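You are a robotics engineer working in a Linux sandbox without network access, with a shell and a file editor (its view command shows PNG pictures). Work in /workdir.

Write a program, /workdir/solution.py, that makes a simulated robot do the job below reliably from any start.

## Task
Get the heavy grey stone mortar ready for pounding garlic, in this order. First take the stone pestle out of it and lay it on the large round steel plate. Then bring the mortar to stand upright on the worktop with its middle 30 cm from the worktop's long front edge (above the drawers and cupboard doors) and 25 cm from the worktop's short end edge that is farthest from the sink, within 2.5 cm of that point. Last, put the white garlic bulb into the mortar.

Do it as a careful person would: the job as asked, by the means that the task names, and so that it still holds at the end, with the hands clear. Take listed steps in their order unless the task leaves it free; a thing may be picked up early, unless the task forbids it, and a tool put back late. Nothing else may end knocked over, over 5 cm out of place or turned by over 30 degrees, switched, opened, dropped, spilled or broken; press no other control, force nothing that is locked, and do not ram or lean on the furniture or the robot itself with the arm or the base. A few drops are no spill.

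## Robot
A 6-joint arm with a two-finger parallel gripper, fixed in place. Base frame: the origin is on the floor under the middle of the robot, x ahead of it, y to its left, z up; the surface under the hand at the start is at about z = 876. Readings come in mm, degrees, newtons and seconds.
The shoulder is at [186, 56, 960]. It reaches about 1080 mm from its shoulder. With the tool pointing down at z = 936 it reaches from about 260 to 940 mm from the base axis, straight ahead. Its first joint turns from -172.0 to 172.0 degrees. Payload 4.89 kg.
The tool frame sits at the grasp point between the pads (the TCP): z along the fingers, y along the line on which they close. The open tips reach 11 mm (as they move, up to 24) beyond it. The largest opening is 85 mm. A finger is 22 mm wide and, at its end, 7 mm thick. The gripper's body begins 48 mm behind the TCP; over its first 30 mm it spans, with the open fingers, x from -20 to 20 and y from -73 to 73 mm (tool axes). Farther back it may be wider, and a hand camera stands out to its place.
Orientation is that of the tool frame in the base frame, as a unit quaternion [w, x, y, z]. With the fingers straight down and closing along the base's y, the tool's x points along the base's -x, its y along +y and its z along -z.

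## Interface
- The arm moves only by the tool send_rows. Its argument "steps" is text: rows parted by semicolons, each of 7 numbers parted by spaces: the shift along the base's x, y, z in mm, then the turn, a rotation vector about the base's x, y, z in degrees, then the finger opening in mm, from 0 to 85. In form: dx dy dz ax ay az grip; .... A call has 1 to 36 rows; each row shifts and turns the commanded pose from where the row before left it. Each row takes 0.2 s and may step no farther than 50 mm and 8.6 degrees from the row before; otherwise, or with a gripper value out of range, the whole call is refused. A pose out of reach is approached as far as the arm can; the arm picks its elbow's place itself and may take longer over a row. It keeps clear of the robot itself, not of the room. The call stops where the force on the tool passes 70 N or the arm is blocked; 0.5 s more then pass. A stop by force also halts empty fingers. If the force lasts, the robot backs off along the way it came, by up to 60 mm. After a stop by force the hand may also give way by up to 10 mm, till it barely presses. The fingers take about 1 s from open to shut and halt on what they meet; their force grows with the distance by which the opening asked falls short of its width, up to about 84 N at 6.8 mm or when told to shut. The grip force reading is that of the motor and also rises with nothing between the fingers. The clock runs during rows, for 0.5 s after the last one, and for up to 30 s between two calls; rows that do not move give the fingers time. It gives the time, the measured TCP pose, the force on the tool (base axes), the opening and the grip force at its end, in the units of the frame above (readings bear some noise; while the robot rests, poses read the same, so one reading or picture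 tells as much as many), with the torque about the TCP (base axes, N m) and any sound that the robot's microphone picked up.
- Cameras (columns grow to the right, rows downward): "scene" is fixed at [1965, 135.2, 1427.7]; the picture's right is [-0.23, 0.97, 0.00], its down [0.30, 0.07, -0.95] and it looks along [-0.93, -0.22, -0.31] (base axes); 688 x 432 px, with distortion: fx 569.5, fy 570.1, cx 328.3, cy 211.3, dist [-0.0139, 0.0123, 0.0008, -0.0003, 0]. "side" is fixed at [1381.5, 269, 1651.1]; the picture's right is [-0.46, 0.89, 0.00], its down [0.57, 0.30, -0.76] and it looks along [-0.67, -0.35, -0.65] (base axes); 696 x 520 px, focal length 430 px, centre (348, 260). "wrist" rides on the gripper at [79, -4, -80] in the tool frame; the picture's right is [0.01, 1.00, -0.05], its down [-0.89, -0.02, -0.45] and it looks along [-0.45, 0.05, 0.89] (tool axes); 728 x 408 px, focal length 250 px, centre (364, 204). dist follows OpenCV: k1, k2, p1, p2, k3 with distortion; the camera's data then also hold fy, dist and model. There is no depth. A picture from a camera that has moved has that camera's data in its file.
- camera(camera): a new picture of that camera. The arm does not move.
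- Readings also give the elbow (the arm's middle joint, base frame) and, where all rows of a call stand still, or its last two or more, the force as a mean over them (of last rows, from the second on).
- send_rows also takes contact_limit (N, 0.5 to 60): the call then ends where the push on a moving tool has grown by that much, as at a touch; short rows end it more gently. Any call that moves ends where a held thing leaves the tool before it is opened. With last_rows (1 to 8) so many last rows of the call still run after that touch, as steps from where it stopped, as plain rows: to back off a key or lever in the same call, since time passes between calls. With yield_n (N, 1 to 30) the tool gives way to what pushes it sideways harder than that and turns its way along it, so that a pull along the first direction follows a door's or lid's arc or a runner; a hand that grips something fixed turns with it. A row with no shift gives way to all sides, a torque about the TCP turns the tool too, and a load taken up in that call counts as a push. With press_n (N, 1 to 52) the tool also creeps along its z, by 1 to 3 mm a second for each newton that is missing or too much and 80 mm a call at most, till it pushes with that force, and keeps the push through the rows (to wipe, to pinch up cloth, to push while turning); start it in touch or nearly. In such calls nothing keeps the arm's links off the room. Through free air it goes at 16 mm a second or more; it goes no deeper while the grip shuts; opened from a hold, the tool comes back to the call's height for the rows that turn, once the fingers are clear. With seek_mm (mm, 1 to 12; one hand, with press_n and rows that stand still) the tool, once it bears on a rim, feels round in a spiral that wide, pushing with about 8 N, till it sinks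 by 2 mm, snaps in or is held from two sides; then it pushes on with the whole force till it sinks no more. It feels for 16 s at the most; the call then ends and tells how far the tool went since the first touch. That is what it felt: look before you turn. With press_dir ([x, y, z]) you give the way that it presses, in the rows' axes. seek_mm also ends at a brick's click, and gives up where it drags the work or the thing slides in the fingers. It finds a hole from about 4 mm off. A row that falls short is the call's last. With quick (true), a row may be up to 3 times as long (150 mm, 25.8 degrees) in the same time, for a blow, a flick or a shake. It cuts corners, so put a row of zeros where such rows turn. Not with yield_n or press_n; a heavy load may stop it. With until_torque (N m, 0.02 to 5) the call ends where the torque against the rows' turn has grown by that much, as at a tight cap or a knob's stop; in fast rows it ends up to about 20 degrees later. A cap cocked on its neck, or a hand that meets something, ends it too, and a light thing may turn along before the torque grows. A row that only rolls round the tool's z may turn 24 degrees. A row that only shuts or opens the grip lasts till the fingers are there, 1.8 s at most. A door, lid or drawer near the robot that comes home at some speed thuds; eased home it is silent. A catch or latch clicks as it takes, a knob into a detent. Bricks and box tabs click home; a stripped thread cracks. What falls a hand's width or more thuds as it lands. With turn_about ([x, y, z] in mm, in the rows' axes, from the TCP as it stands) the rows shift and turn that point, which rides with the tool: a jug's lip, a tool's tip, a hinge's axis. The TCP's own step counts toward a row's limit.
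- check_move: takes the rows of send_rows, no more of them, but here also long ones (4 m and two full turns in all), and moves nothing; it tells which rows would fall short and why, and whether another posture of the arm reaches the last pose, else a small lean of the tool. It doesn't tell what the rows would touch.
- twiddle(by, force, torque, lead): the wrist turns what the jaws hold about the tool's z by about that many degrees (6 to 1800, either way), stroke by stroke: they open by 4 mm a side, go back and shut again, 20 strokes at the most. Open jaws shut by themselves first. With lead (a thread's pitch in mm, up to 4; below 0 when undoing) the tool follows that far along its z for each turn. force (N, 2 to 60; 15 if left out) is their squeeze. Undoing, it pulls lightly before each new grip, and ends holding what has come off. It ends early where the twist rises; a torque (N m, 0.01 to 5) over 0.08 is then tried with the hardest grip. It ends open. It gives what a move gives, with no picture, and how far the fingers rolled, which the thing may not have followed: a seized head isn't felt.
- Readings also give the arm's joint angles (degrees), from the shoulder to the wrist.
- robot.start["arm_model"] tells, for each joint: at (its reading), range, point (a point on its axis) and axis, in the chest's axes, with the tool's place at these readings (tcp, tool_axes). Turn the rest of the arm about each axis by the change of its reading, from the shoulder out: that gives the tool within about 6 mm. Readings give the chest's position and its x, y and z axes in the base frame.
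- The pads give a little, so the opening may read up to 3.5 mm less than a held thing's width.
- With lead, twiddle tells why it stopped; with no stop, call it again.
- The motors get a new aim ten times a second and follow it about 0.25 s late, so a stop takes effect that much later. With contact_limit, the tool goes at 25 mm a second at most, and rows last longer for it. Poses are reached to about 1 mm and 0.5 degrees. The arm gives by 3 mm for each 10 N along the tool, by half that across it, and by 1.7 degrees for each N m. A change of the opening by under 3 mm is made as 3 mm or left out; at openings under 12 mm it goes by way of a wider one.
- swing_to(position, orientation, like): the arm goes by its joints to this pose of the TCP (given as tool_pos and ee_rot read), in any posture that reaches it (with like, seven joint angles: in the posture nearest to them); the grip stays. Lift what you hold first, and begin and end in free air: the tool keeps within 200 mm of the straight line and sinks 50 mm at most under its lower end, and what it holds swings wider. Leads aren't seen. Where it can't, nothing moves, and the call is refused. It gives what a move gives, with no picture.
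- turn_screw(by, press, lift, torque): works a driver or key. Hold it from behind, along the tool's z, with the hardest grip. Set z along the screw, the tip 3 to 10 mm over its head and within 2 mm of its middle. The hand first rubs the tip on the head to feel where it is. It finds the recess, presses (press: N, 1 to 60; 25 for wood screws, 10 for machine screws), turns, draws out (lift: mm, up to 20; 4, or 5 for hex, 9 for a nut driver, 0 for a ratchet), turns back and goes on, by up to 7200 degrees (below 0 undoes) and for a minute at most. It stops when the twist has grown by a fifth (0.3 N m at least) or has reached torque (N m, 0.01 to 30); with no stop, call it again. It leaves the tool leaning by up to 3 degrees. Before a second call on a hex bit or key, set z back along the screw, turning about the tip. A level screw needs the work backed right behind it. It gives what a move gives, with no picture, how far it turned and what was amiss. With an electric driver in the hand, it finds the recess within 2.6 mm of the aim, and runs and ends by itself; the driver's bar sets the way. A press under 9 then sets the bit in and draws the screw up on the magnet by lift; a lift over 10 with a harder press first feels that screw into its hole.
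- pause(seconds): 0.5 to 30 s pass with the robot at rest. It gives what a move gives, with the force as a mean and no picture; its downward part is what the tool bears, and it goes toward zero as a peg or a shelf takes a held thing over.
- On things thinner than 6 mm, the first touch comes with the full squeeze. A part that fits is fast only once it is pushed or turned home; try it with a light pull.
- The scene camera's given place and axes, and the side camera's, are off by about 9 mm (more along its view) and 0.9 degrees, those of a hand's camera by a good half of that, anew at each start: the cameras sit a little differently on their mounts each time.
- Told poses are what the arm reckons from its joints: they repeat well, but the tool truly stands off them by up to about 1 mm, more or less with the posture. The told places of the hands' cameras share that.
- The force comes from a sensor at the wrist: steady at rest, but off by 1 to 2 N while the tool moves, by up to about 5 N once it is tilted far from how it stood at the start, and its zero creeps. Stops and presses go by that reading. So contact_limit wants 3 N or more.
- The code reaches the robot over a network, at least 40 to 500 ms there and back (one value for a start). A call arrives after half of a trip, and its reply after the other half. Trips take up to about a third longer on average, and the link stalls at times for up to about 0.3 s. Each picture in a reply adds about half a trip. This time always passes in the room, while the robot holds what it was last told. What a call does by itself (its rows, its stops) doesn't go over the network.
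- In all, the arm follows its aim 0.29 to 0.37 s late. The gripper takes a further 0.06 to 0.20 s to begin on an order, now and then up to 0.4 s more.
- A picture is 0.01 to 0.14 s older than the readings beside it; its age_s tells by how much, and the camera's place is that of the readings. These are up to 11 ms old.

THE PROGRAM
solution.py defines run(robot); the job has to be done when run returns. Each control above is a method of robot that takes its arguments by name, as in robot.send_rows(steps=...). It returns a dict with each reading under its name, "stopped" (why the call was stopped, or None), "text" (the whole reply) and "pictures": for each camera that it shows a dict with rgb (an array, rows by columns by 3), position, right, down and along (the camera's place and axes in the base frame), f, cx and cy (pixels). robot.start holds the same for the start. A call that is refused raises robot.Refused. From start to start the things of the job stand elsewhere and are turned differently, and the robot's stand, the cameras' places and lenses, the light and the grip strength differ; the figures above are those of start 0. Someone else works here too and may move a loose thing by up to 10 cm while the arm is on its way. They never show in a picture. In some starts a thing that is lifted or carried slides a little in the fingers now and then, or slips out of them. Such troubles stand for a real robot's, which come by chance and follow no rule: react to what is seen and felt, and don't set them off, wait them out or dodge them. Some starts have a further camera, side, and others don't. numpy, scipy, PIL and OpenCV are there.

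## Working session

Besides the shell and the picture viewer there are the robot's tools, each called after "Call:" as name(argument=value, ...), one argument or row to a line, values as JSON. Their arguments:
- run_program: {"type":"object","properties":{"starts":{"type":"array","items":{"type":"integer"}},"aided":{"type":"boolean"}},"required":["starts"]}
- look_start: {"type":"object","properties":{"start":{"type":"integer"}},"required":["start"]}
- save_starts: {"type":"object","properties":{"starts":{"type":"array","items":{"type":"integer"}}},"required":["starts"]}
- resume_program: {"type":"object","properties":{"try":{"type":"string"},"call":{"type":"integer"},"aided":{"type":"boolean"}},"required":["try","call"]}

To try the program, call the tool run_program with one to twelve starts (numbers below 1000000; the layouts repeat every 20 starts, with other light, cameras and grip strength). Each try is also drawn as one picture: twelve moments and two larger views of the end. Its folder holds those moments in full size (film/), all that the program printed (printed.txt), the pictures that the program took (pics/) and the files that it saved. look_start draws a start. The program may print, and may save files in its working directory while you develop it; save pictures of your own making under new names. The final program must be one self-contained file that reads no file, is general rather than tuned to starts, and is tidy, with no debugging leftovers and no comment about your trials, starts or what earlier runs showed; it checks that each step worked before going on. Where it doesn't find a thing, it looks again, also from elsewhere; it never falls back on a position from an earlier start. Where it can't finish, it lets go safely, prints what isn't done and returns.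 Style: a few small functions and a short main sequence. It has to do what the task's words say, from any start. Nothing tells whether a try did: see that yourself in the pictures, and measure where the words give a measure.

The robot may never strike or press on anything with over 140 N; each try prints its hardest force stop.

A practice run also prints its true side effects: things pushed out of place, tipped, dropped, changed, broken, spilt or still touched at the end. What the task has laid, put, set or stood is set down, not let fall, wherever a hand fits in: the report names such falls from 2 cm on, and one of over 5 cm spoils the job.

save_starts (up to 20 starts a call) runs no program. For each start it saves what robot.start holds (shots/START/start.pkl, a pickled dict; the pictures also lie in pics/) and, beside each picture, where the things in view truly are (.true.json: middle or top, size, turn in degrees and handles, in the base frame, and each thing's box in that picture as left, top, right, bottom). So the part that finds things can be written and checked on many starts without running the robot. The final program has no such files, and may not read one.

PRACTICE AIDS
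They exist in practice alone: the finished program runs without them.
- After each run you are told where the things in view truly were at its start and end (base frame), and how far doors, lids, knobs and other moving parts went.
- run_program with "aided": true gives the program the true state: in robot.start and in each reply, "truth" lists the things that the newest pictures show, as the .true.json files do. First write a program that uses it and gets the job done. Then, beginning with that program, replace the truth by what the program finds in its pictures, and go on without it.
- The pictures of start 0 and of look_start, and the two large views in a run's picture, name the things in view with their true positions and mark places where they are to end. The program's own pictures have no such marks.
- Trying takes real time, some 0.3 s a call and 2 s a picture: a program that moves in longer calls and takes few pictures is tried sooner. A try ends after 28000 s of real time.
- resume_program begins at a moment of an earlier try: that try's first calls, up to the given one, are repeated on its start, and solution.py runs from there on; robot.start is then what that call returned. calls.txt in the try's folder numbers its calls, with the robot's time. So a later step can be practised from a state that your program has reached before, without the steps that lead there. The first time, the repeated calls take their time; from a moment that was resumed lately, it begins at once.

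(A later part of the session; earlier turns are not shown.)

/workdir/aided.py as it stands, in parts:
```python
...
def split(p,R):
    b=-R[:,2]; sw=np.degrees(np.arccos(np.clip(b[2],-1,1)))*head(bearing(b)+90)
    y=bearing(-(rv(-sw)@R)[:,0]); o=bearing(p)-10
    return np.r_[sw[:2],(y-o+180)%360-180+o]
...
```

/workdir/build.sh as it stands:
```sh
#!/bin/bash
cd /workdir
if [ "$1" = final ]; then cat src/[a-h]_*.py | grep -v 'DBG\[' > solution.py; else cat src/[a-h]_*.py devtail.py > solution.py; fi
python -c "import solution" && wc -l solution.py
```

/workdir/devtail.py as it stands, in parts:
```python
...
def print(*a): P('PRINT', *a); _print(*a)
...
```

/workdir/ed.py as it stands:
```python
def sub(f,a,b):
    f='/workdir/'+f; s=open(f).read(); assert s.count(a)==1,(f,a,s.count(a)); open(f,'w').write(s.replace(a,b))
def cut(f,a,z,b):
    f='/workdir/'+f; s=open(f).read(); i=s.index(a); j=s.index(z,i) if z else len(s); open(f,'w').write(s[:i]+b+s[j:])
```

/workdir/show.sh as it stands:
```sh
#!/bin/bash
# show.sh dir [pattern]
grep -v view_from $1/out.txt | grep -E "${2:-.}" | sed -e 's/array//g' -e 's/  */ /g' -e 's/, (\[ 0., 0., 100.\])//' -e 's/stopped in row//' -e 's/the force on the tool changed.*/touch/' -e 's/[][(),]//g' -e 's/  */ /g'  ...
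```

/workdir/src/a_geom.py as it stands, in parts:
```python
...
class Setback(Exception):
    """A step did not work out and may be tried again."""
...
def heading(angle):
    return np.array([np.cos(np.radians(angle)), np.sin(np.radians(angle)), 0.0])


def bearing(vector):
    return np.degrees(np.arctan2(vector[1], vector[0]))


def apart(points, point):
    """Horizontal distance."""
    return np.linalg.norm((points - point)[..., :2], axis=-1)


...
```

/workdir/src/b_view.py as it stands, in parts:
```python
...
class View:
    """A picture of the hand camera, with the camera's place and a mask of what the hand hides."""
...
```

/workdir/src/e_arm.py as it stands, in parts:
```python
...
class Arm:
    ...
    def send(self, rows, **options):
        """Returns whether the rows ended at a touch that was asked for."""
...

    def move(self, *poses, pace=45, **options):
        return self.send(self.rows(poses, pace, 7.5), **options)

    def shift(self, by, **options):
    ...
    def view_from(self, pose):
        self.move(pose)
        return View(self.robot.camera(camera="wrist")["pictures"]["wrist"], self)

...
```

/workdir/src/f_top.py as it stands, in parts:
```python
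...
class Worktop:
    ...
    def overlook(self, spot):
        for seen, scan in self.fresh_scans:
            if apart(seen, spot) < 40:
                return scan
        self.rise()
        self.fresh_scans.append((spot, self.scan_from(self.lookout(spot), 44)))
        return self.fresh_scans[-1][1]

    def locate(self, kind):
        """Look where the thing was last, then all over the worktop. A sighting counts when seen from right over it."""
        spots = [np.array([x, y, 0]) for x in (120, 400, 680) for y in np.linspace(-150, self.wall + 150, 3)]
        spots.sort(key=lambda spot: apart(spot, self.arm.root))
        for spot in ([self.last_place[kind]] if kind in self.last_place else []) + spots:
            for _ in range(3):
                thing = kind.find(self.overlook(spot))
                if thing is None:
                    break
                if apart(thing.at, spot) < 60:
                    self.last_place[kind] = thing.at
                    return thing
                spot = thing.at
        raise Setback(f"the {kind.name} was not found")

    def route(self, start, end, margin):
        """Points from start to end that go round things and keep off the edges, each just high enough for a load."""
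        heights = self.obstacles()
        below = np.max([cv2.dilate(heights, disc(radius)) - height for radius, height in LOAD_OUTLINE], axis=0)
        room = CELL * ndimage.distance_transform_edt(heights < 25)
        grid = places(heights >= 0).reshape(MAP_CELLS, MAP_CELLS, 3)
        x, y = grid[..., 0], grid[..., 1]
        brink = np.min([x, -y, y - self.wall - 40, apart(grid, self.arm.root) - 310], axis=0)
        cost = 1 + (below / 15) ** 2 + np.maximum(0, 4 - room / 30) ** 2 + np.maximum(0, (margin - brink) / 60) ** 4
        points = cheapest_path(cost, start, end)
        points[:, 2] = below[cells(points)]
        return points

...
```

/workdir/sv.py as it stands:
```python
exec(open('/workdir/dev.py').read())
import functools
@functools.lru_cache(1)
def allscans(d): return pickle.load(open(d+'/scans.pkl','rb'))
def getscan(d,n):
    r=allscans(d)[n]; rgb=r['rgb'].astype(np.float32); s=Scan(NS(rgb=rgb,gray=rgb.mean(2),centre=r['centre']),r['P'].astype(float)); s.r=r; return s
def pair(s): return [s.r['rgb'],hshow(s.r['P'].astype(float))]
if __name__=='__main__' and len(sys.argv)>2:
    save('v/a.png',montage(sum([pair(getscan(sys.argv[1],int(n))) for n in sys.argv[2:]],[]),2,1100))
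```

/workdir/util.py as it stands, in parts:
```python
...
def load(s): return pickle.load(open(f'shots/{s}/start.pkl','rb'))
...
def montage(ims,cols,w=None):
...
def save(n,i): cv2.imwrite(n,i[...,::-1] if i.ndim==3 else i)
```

```bash
cd /workdir; for s in 41204 3024; do ./show.sh runs/035_start$s "FIND (pestle|mortar)|PRINT" | head -32; echo; done
```

```text
FIND mortar scan 0 None score 0
FIND mortar scan 1 115. -885.1 0. score 708.0
FIND mortar scan 4 118.1 -884.7 0. score 1120.0
FIND pestle scan 4 None score 79.0
FIND pestle scan 0 None score 117.0
FIND pestle scan 1 None score 95.0
FIND pestle scan 2 None score 103.0
FIND pestle scan 5 None score 136.0
FIND pestle scan 6 None score 87.0
FIND pestle scan 7 None score 93.0
FIND pestle scan 8 None score 136.0
FIND pestle scan 9 None score 143.0
FIND pestle scan 10 None score 117.0
PRINT Setback: the pestle was not found
FIND pestle scan 12 129. -850.9 93.4 -1.4 -60.4 -79.7 score 185.0
FIND pestle scan 13 130.9 -851.8 90.6 -8.3 57.4 81.4 score 484.0
FIND pestle scan 15 609.2 -118.9 21.3 -66. 75. -3.4 score 441.0
FIND mortar scan 17 117.4 -883.9 0. score 1426.0
FIND mortar scan 18 118.5 -886.3 0. score 952.0
FIND mortar scan 19 247.3 -299.7 0. score 1317.0
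FIND mortar scan 19 247.3 -299.7 0. score 1317.0
FIND mortar scan 19 247.3 -299.7 0. score 1317.0
FIND mortar scan 23 248.2 -299.3 0. score 755.0
FIND mortar scan 24 247.2 -299.6 0. score 948.0
FIND mortar scan 24 247.2 -299.6 0. score 948.0
FIND pestle scan 25 609.3 -118.8 20.2 -65. 75.9 -2.4 score 438.0
PRINT Done.

FIND mortar scan 0 None score 0
FIND mortar scan 1 117.5 -883.7 0. score 729.0
FIND mortar scan 4 116.7 -883.4 0. score 992.0
FIND pestle scan 4 None score 120.0
FIND pestle scan 0 None score 124.0
FIND pestle scan 1 None score 79.0
FIND pestle scan 2 None score 111.0
FIND pestle scan 5 None score 112.0
FIND pestle scan 6 None score 135.0
FIND pestle scan 7 128.6 -850.3 90.9 -4.6 58.4 81.1 score 206.0
FIND pestle scan 4 None score 125.0
FIND pestle scan 8 None score 80.0
FIND pestle scan 9 None score 143.0
FIND pestle scan 10 None score 139.0
PRINT Setback: the pestle was not found
FIND pestle scan 12 None score 89.0
FIND pestle scan 13 None score 117.0
FIND pestle scan 14 None score 81.0
FIND pestle scan 15 None score 129.0
FIND pestle scan 16 None score 91.0
FIND pestle scan 17 128.5 -850. 90.2 -3.7 57. 82.1 score 208.0
FIND pestle scan 18 128.8 -850.5 90.9 -7.1 57.8 81.3 score 572.0
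FIND pestle scan 20 605.3 -124.2 20.8 -52. 85.3 -4.9 score 368.0
FIND mortar scan 22 116.4 -883.4 0. score 1400.0
FIND mortar scan 23 191.8 -831.1 0. score 708.0
PRINT Setback: the mortar is not where it was
FIND mortar scan 25 191.9 -830.5 0. score 1398.0
FIND mortar scan 26 191.5 -830.1 0. score 1346.0
FIND mortar scan 27 191.6 -831.3 0. score 802.0
FIND mortar scan 28 249.3 -300.2 0. score 1479.0
FIND mortar scan 28 249.3 -300.2 0. score 1479.0
FIND mortar scan 28 249.3 -300.2 0. score 1479.0
```

```bash
cd /workdir; cat > /tmp/z.py <<'E'
exec(open('/workdir/sv.py').read().split("if __name__")[0])
ims=[]
for d,n in (('runs/035_start41204',4),('runs/035_start41204',12),('runs/035_start3024',4),('runs/035_start3024',12)):
    s=getscan(d,n); r=s.r
    q=(np.array([118,-875,70])-r['centre'])@r['matrix'].T; u,v=(q[:2]/q[2]).astype(int)
    m=np.zeros(r['rgb'].shape,np.uint8); m[~np.isnan(s.heights)]=np.where(s.speckled[:,None],255,80)
    for im in pair(s)+[m]: ims.append(cv2.resize(im[max(0,v-80):v+80,u-100:u+100],(360,288),interpolation=cv2.INTER_NEAREST))
    print(r['centre'],u,v)
save('v/a.png',montage(ims,3,1080))
E
timeout 200 python /tmp/z.py
```

```text
[  70.4 -701.1  401.4] 361 176
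[   5.  -732.   401.3] 361 178
[  70. -712.  396.] 364 150
[  56.  -715.9  397. ] 365 152
```

View /workdir/v/a.png

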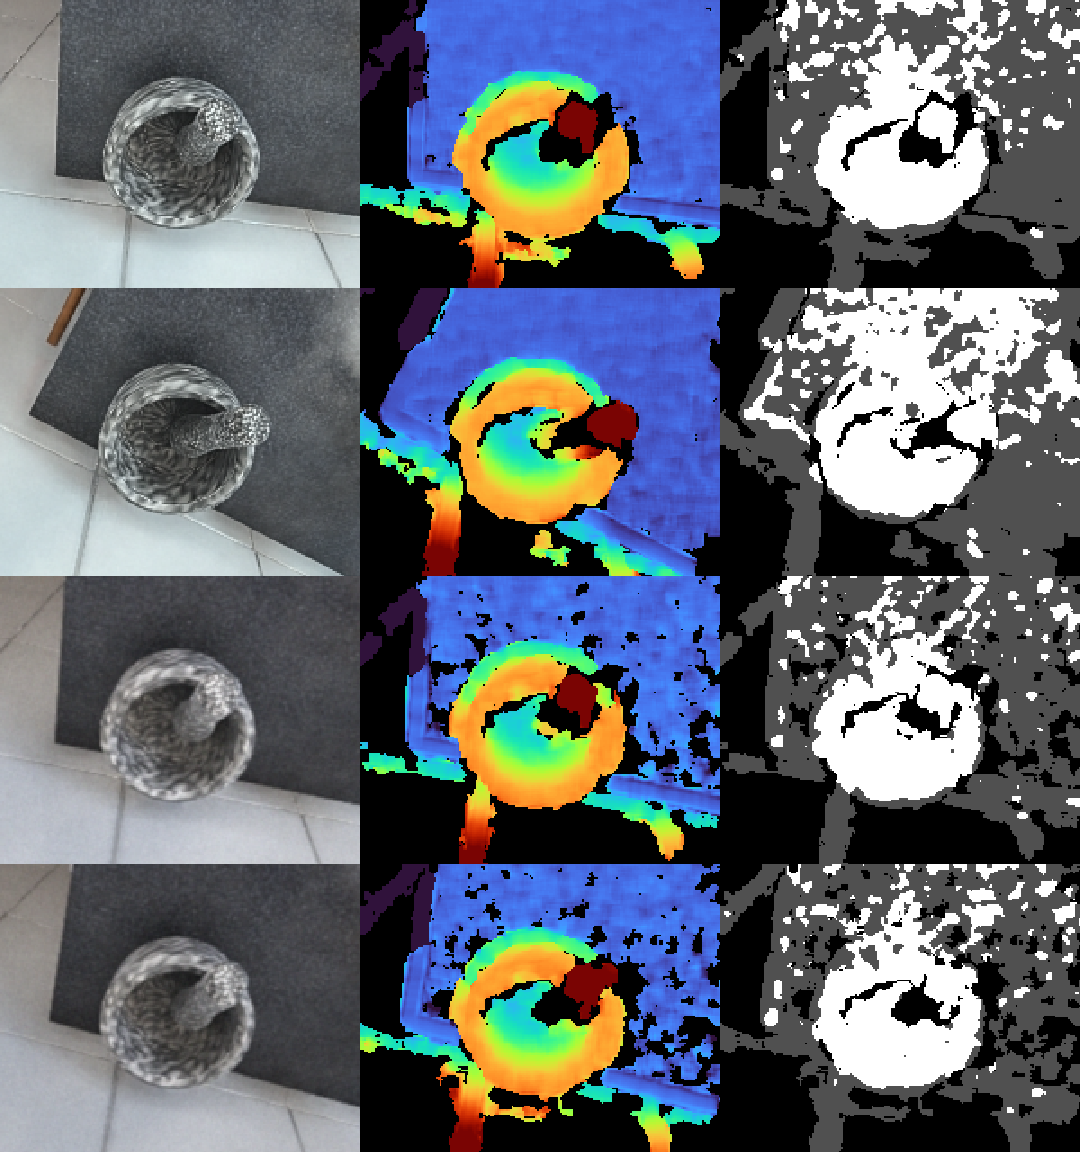

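```bash
cd /workdir; python - <<'E'
from ed import *
cut('src/f_top.py', '    def locate(self, kind):', '    def route(self', '''    def leads(self, kind):
        """Where the thing was last, then wherever a search of the whole worktop glimpses it."""
        if kind in self.last_place:
            yield self.last_place[kind]
        spots = [np.array([x, y, 0]) for x in (120, 400, 680) for y in np.linspace(-150, self.wall + 150, 3)]
        for spot in sorted(spots, key=lambda spot: apart(spot, self.arm.root)):
            thing = kind.find(self.overlook(spot))
            if thing:
                yield thing.at

    def locate(self, kind):
        """Follow each lead with looks from over it and from either side, until the thing shows where expected."""
        for spot in self.leads(kind):
            for aside in (0, 0, 130, -130):
                thing = kind.find(self.overlook(spot + aside * heading(bearing(spot - self.arm.root) + 90)))
                if thing and apart(thing.at, spot) < 60:
                    self.last_place[kind] = thing.at
                    return thing
                if thing:
                    spot = thing.at
        raise Setback(f"the {kind.name} was not found")

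''')
E
./build.sh; for s in 3064 3006; do ./show.sh runs/035_start$s "FIND|PRINT|STEP|carry|swing_down|set_down" | cut -c1-130 | sed -n 6,48p; echo; done
```

```text
1030 solution.py
FIND plate scan 0 None score 13.0
FIND plate scan 1 None score 16.0
FIND plate scan 2 608.5 -126.5 0. score 47.0
FIND plate scan 3 614.8 -126.1 0. score 55.0
FIND mortar scan 0 None score 0
FIND mortar scan 1 111.9 -881.4 0. score 647.0
FIND mortar scan 4 117.2 -883.5 0. score 1054.0
FIND pestle scan 4 128.7 -847.9 92.1 15. 50.2 85.2 score 219.0
FIND pestle scan 5 126.9 -850.2 90.6 16.5 50.4 84.8 score 461.0
 carry t 94.8 n 60 275.2 -342.7 131.2 lean 33 J6 26.4 str 352 F 0.7 -0.8 -1.4 gap 0.0 28.5 36: the held thing left the tool; the c
PRINT Setback: 36: the held thing left the tool; the commanded pose is now the measured one
STEP lay_pestle
FIND plate scan 6 609.1 -124.2 0. score 94.0
FIND pestle scan 7 303.3 -363. 18.4 8.1 -99.7 -0.9 score 421.0
FIND pestle scan 8 305.7 -361.9 17.4 10.5 -99.4 -3.8 score 598.0
 carry t 137.8 n 32 609. -128.2 117.6 lean 10 J6 95.4 str 761 F -0.3 -0.6 -4.2 gap 28.4 87.7 
FIND plate scan 9 609.7 -120. 0. score 69.0
 swing_down t 143.3 n 1 610.8 -116.1 129.2 lean 13 J6 95.3 str 764 F -0.4 -0.8 -4.0 gap 28.4 87.4 
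 swing_down t 149.7 n 29 610.1 -125.4 40.2 lean 10 J6 95.4 str 738 F -0.2 -0.2 -3.5 gap 28.4 87.8 
 set_down t 151.3 n 9 610.5 -125. 30.9 lean 10 J6 95.4 str 736 F -0.7 -0.1 -2.7 gap 28.4 87.6 5: touch
 set_down t 152.5 n 7 610.6 -124.9 30.8 lean 10 J6 95.4 str 736 F 0.4 0.4 -2.5 gap 28.4 87.7 3: touch
STEP lay_pestle
FIND plate scan 10 599.9 -122.1 0. score 37.0
FIND pestle scan 10 None score 109.0
FIND pestle scan 11 None score 90.0
FIND pestle scan 12 610.7 -119.1 16.9 -15.5 -98.8 -0.4 score 200.0
FIND pestle scan 10 None score 137.0
FIND pestle scan 13 609.9 -127.2 20.5 9.2 98.6 14. score 335.0
FIND pestle scan 10 None score 199.0
FIND pestle scan 14 614.8 -113. 15.8 -18.7 -98.2 -1.6 score 346.0
FIND pestle scan 10 None score 117.0
FIND pestle scan 15 None score 94.0
FIND pestle scan 16 None score 122.0
FIND pestle scan 17 611. -118.1 19.8 -17.1 -98.5 -2.5 score 402.0
FIND pestle scan 10 None score 136.0
FIND pestle scan 18 608.4 -118.5 21.3 -16.8 -98.5 -2.3 score 324.0
FIND pestle scan 10 599.7 -123.6 38.2 -17.8 -98. -9.2 score 203.0
STEP stand_mortar
FIND mortar scan 20 116.4 -884.4 0. score 1510.0
FIND mortar scan 21 118.2 -883.8 0. score 907.0
 carry t 266.2 n 37 194.7 -310.5 72.6 lean 10 J6 47.6 str 332 F 0.2 -0.6 -13.9 gap 19.2 87.6 
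 set_down t 268.1 n 11 194.2 -310.2 61.1 lean 11 J6 47.5 str 323 F -0.6 0.9 -11.5 gap 19.2 88.3 7: touch
 set_down t 269.4 n 8 194.1 -310.4 61.2 lean 10 J6 47.5 str 325 F -0.8 0.3 -11.3 gap 19.2 87.9 3: touch

FIND plate scan 0 479.7 -107.9 0. score 38.0
FIND plate scan 1 484.2 -107.3 0. score 94.0
FIND mortar scan 0 None score 0
FIND mortar scan 2 None score 44.0
FIND mortar scan 3 None score 0
FIND mortar scan 4 127.5 -874. 0. score 922.0
FIND pestle scan 5 157.2 -857.4 89.6 46.8 34.2 81.5 score 362.0
FIND pestle scan 6 156.3 -855. 90.1 47.4 33. 81.6 score 460.0
 carry t 127.0 n 54 273.6 -312.8 123.2 lean 37 J6 -49.7 str 429 F -0.7 -0.8 -0.8 gap 0.0 45.7 33: the held thing left the tool; th
PRINT Setback: 33: the held thing left the tool; the commanded pose is now the measured one
STEP lay_pestle
FIND plate scan 7 482.6 -106.9 0. score 97.0
FIND pestle scan 8 289.7 -408.4 15.7 61.4 78.8 -4.5 score 423.0
FIND pestle scan 9 290.3 -407.2 16.7 62.2 78.3 -2. score 466.0
FIND pestle scan 10 291.3 -406. 16.5 63. 77.6 -3.3 score 612.0
 carry t 188.0 n 27 484. -103.2 118.9 lean 0 J6 -69.5 str 675 F 0.1 0.0 -2.7 gap 27.6 90.3 
FIND plate scan 11 481.8 -106. 0. score 70.0
 swing_down t 197.1 n 1 480. -110.3 129.8 lean 3 J6 -69.0 str 682 F -0.4 -0.5 -3.8 gap 27.6 90.4 
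 swing_down t 204.0 n 29 483.7 -102.8 40.4 lean 0 J6 -69.5 str 644 F 0.7 -0.1 -2.9 gap 27.6 91.1 
 set_down t 205.8 n 9 483.2 -102.9 32.3 lean 0 J6 -69.5 str 642 F 0.7 0.3 -1.9 gap 27.6 90.8 5: touch
 set_down t 207.2 n 7 483.6 -102.8 31.4 lean 0 J6 -69.5 str 642 F 1.1 0.0 -3.6 gap 27.6 91.0 3: touch
STEP lay_pestle
FIND plate scan 12 483.3 -106.7 0. score 96.0
FIND pestle scan 12 482.3 -108.8 19.3 34.1 94. -1.7 score 434.0
STEP stand_mortar
FIND mortar scan 14 128.3 -874.1 0. score 1427.0
FIND mortar scan 15 129.4 -873.9 0. score 816.0
 carry t 267.4 n 36 197.2 -319.6 72.3 lean 10 J6 37.5 str 349 F 0.1 -0.9 -13.9 gap 19.9 90.6 
 set_down t 269.7 n 11 196.7 -319.5 59.8 lean 11 J6 37.3 str 340 F -0.3 -0.3 -10.6 gap 19.9 90.8 7: touch
 set_down t 271.3 n 8 196.9 -319.4 59.8 lean 11 J6 37.3 str 340 F 0.1 0.0 -10.7 gap 19.9 90.7 4: touch
STEP stand_mortar
FIND mortar scan 16 248.8 -301. 0. score 1460.0
STEP put_garlic
FIND mortar scan 16 248.8 -301. 0. score 1460.0
FIND mortar scan 16 248.8 -301. 0. score 1460.0
FIND garlic scan 17 43.4 -426. -2. score 230.0
FIND garlic scan 18 45.1 -425.7 -2. score 176.0
FIND garlic scan 19 45. -425.5 -2. score 309.0
PRINT Setback: 1: the held thing left the tool; the commanded pose is now the measured one
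 carry t 330.2 n 8 46.5 -426.3 43.2 lean 0 J6 2.1 str 287 F -0.2 -0.3 -0.8 gap 55.2 4.5 2: the held thing left the tool; the comma
 set_down t 332.1 n 11 46.1 -426. 33.4 lean 0 J6 2.1 str 280 F 0.2 -0.3 0.0 gap 55.2 6.7 5: touch
 set_down t 333.4 n 8 46.2 -426. 33.2 lean 0 J6 2.1 str 280 F 0.4 -0.5 0.2 gap 55.2 7.1 2: touch
STEP put_garlic
```

```bash
cd /workdir; grep -n -B12 "FIND plate scan 10" runs/035_start3064/out.txt | head -14 | cut -c1-150; timeout 100 python sv.py runs/035_start3064 10 6 3; awk '$2>150 && $2<172' runs/035_start3064/calls.txt | tr '\n' ';'
```

```text
83-   aim_at t 142.3 n 1 [ 609.6 -124.8  117.5] lean 10 J6 95.6 str 762 F [0.2, -0.9, -3.1] gap 28.4 87.3  
84-   swing_down t 143.3 n 1 [ 610.8 -116.1  129.2] lean 13 J6 95.3 str 764 F [-0.4, -0.8, -4.0] gap 28.4 87.4  
85-   swing_down t 149.7 n 29 [ 610.1 -125.4   40.2] lean 10 J6 95.4 str 738 F [-0.2, -0.2, -3.5] gap 28.4 87.8  
86-   set_down t 151.3 n 9 [ 610.5 -125.    30.9] lean 10 J6 95.4 str 736 F [-0.7, -0.1, -2.7] gap 28.4 87.6 stopped in row 5: the force on the tool c
87-   set_down t 152.5 n 7 [ 610.6 -124.9   30.8] lean 10 J6 95.4 str 736 F [0.4, 0.4, -2.5] gap 28.4 87.7 stopped in row 3: the force on the tool cha
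88-   set_grip t 154.3 n 3 [ 610.6 -124.9   30.8] lean 10 J6 95.5 str 736 F [0.0, -0.2, -0.7] gap 53.2 0.4  
89-   back_off t 156.2 n 6 [ 610.3 -124.7  105.8] lean 10 J6 95.5 str 758 F [-0.1, -0.8, -0.8] gap 53.2 0.0  
90-STEP lay_pestle
91-   rise t 160.2 n 16 [ 520.7 -142.4  339.9] lean 10 J6 -14.5 str 759 F [1.1, 0.1, -1.0] gap 85.2 0.0  
92-   view_from t 161.3 n 2 [ 474.7 -116.   331.5] lean 10 J6 0.8 str 721 F [0.2, -0.8, -0.7] gap 84.8 0.1  
93-   view_from t 162.4 n 2 [ 516.  -161.5  340.9] lean 10 J6 -2.9 str 755 F [-0.3, -0.1, -1.0] gap 85.2 0.0  
94-   view_from t 163.4 n 1 [ 518.3 -117.3  339.2] lean 10 J6 0.8 str 761 F [-0.1, -0.9, -0.6] gap 84.8 0.1  
95:FIND plate scan 10 (array([ 599.9, -122.1,    0. ]), array([  0.,   0., 100.])) score 37.0
108 151.3 s send_rows;109 152.5 s send_rows;110 154.3 s send_rows;111 156.2 s send_rows;112 160.2 s send_rows;113 161.3 s send_rows;114 161.3 s camera;115 162.4 s send_rows;116 162.5 s camera;117 163.4 s send_rows;118 163.4 s camera;119 168.1 s send_rows;120 168.1 s camera;121 169.3 s send_rows;122 169.4 s camera;123 171.1 s send_rows;124 171.2 s camera;
```

View /workdir/v/a.png

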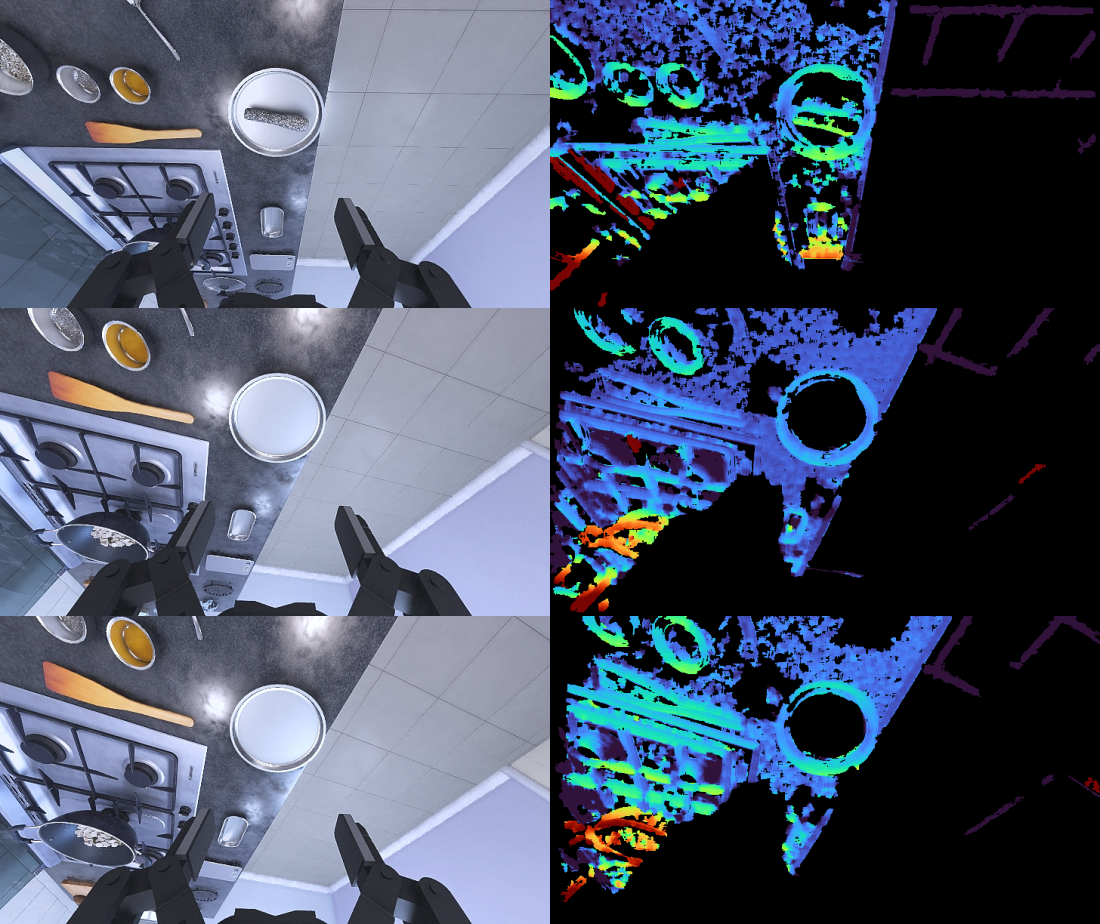

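```bash
cd /workdir; cat > /tmp/z.py <<'E'
exec(open('/workdir/sv.py').read().split("if __name__")[0])
import json
for d in ['runs/035_start3064']:
    calls=[l.split() for l in open(d+'/calls.txt')]
    cams=[int(c[0]) for c in calls if c[3]=='camera']
    S=allscans(d); cams=cams[-3*len(S):]
    for n in range(len(S)):
        P=S[n]['P'].astype(float); z=P[...,2]; lv=np.abs(z)<25
        ages=[json.load(open(d+'/pics/%03d_wrist.json'%c))['age_s'] for c in cams[3*n:3*n+3]]
        print(n, ages, 'median z %.1f'%np.median(z[lv]), 'spread %.1f'%np.subtract(*np.percentile(z[lv],[75,25])), 'cam z %.0f'%S[n]['centre'][2])
E
timeout 200 python /tmp/z.py
```

```text
Traceback (most recent call last):
  File "/tmp/z.py", line 9, in <module>
    ages=[json.load(open(d+'/pics/%03d_wrist.json'%c))['age_s'] for c in cams[3*n:3*n+3]]
                    ~~~~^^^^^^^^^^^^^^^^^^^^^^^^^^^^^
FileNotFoundError: [Errno 2] No such file or directory: 'runs/035_start3064/pics/027_wrist.json'
```

```bash
cd /workdir; ls runs/035_start3064/pics | tr '\n' ' ' | cut -c1-900; echo; du -sh runs; df -h . | tail -1; sed -i "s|ages=\[json.load(open(d+'/pics/%03d_wrist.json'%c))\['age_s'\] for|ages=[json.load(open(d+'/pics/%03d_wrist.json'%c))['age_s'] if os.path.exists(d+'/pics/%03d_wrist.json'%c) else None for|" /tmp/z.py; timeout 200 python /tmp/z.py
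```

```text
000_scene.json 000_scene.png 000_side.json 000_side.png 000_wrist.json 000_wrist.png 003_wrist.json 003_wrist.png 006_wrist.json 006_wrist.png 008_wrist.json 008_wrist.png 011_wrist.json 011_wrist.png 013_wrist.json 013_wrist.png 016_wrist.json 016_wrist.png 018_wrist.json 018_wrist.png 021_wrist.json 021_wrist.png 023_wrist.json 023_wrist.png 026_wrist.json 026_wrist.png 028_wrist.json 028_wrist.png 031_wrist.json 031_wrist.png 033_wrist.json 033_wrist.png 035_wrist.json 035_wrist.png 038_wrist.json 038_wrist.png 040_wrist.json 040_wrist.png 043_wrist.json 043_wrist.png 045_wrist.json 045_wrist.png 047_wrist.json 047_wrist.png 050_wrist.json 050_wrist.png 052_wrist.json 052_wrist.png 054_wrist.json 054_wrist.png 057_wrist.json 057_wrist.png 059_wrist.json 059_wrist.png 062_wrist.json 062_wrist.png 064_wrist.json 064_wrist.png 066_wrist.json 066_wrist.png 071_wrist.json 071_wrist.png 073

6.8G	runs
/dev/vda        252G  9.2G   72G  12% /
0 [None, None, 0.123] median z -1.2 spread 5.0 cam z 437
1 [0.128, 0.098, None] median z 4.1 spread 5.7 cam z 429
2 [None, None, 0.103] median z -5.9 spread 12.0 cam z 429
3 [0.127, 0.113, None] median z 4.3 spread 15.2 cam z 411
4 [None, None, None] median z -1.8 spread 3.9 cam z 411
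5 [0.121, None, None] median z 5.4 spread 5.5 cam z 221
6 [None, None, 0.115] median z -2.3 spread 10.5 cam z 411
7 [None, None, None] median z -6.3 spread 5.1 cam z 429
8 [None, 0.109, 0.127] median z 2.1 spread 2.0 cam z 220
9 [0.102, None, None] median z 4.8 spread 4.8 cam z 221
10 [None, None, None] median z 0.3 spread 16.1 cam z 411
11 [None, None, None] median z -10.9 spread 6.5 cam z 437
12 [None, None, None] median z -3.1 spread 5.1 cam z 429
13 [None, None, 0.119] median z 0.8 spread 3.5 cam z 430
14 [0.103, 0.121, 0.123] median z -5.5 spread 4.8 cam z 429
15 [None, None, None] median z -4.4 spread 8.0 cam z 429
16 [None, None, None] median z -1.1 spread 7.7 cam z 411
17 [0.106, 0.117, 0.128] median z -4.0 spread 15.8 cam z 401
18 [0.128, 0.099, None] median z 2.2 spread 11.5 cam z 392
19 [None, None, None] median z -11.2 spread 5.3 cam z 429
20 [None, 0.13, 0.108] median z 1.8 spread 3.8 cam z 412
21 [0.122, None, None] median z -2.0 spread 1.7 cam z 214
22 [None, None, None] median z -4.6 spread 4.0 cam z 429
23 [None, None, None] median z -4.6 spread 4.3 cam z 437
24 [0.118, 0.112, 0.129] median z 3.1 spread 4.3 cam z 444
25 [None, None, None] median z -2.5 spread 5.2 cam z 216
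26 [0.107, None, None] median z -4.2 spread 3.6 cam z 255
27 [None, None, None] median z -7.6 spread 4.2 cam z 429
28 [None, None, None] median z -3.9 spread 15.6 cam z 412
```

```bash
cd /workdir; cat > spread.py <<'E'
exec(open('/workdir/sv.py').read().split("if __name__")[0])
import json
rows=[]
for d in sys.argv[1:]:
    calls=[l.split() for l in open(d+'/calls.txt')]
    dt=np.mean([float(b[1])-float(a[1]) for a,b in zip(calls,calls[1:]) if b[3]=='camera'])
    age=np.mean([json.load(open(f)).get('age_s',0) for f in glob.glob(d+'/pics/*_wrist.json')])
    sp=[]
    for S in allscans(d):
        z=S['P'][...,2].astype(float); lv=np.abs(z)<25
        if S['centre'][2]>350: sp.append(np.subtract(*np.percentile(z[lv],[75,25])))
    rows.append((dt-age,d,dt,age,np.median(sp),max(sp)))
for r in sorted(rows): print('%.2f %s trip %.2f age %.2f spread median %.1f max %.1f'%r)
E
timeout 400 python spread.py runs/033_* runs/035_*
```

```text
-0.06 runs/035_start3064 trip 0.05 age 0.11 spread median 5.3 max 16.1
-0.03 runs/033_start3009 trip 0.08 age 0.10 spread median 7.2 max 14.5
-0.03 runs/035_start3003 trip 0.08 age 0.11 spread median 5.4 max 12.5
0.02 runs/033_start3016 trip 0.05 age 0.04 spread median 3.5 max 8.7
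0.03 runs/035_start41204 trip 0.15 age 0.12 spread median 6.1 max 10.0
0.06 runs/033_start3039 trip 0.09 age 0.03 spread median 4.4 max 8.5
0.08 runs/033_start2115 trip 0.12 age 0.04 spread median 4.0 max 6.0
0.09 runs/033_start3018 trip 0.12 age 0.03 spread median 5.7 max 9.5
0.09 runs/035_start3011 trip 0.17 age 0.08 spread median 3.7 max 12.9
0.09 runs/035_start3023 trip 0.13 age 0.04 spread median 3.2 max 10.7
0.09 runs/035_start3001 trip 0.12 age 0.03 spread median 3.1 max 9.4
0.10 runs/035_start3008 trip 0.13 age 0.03 spread median 3.8 max 7.9
0.13 runs/033_start2100 trip 0.16 age 0.03 spread median 5.4 max 10.1
0.19 runs/033_start2110 trip 0.23 age 0.04 spread median 3.8 max 10.0
0.20 runs/033_start2112 trip 0.23 age 0.04 spread median 4.0 max 6.6
0.20 runs/033_start2114 trip 0.23 age 0.03 spread median 3.7 max 9.0
0.23 runs/035_start3044 trip 0.26 age 0.04 spread median 3.0 max 7.2
0.26 runs/035_start3024 trip 0.29 age 0.03 spread median 6.4 max 12.2
0.29 runs/035_start3004 trip 0.33 age 0.04 spread median 3.6 max 8.6
0.30 runs/035_start3013 trip 0.42 age 0.12 spread median 2.8 max 9.3
0.32 runs/035_start3006 trip 0.35 age 0.03 spread median 3.7 max 6.4
0.34 runs/033_start3020 trip 0.38 age 0.04 spread median 3.5 max 9.6
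0.41 runs/033_start2107 trip 0.45 age 0.04 spread median 4.2 max 5.9
0.44 runs/033_start2117 trip 0.52 age 0.08 spread median 4.2 max 8.7
```

```bash
cd /workdir; python - <<'E'
from ed import *
sub('src/e_arm.py', '''    def move(self, *poses, pace=45, **options):
        return self.send(self.rows(poses, pace, 7.5), **options)
''', '''    def move(self, *poses, pace=45, wait=0, **options):
        return self.send(self.rows(poses, pace, 7.5) + [np.zeros(6)] * wait, **options)
''')
sub('src/e_arm.py', '''        self.move(pose)
        return View(''', '''        self.move(pose, wait=2)  # the picture must not date from before the arm is at rest
        return View(''')
E
./build.sh
```

```text
1030 solution.py
```

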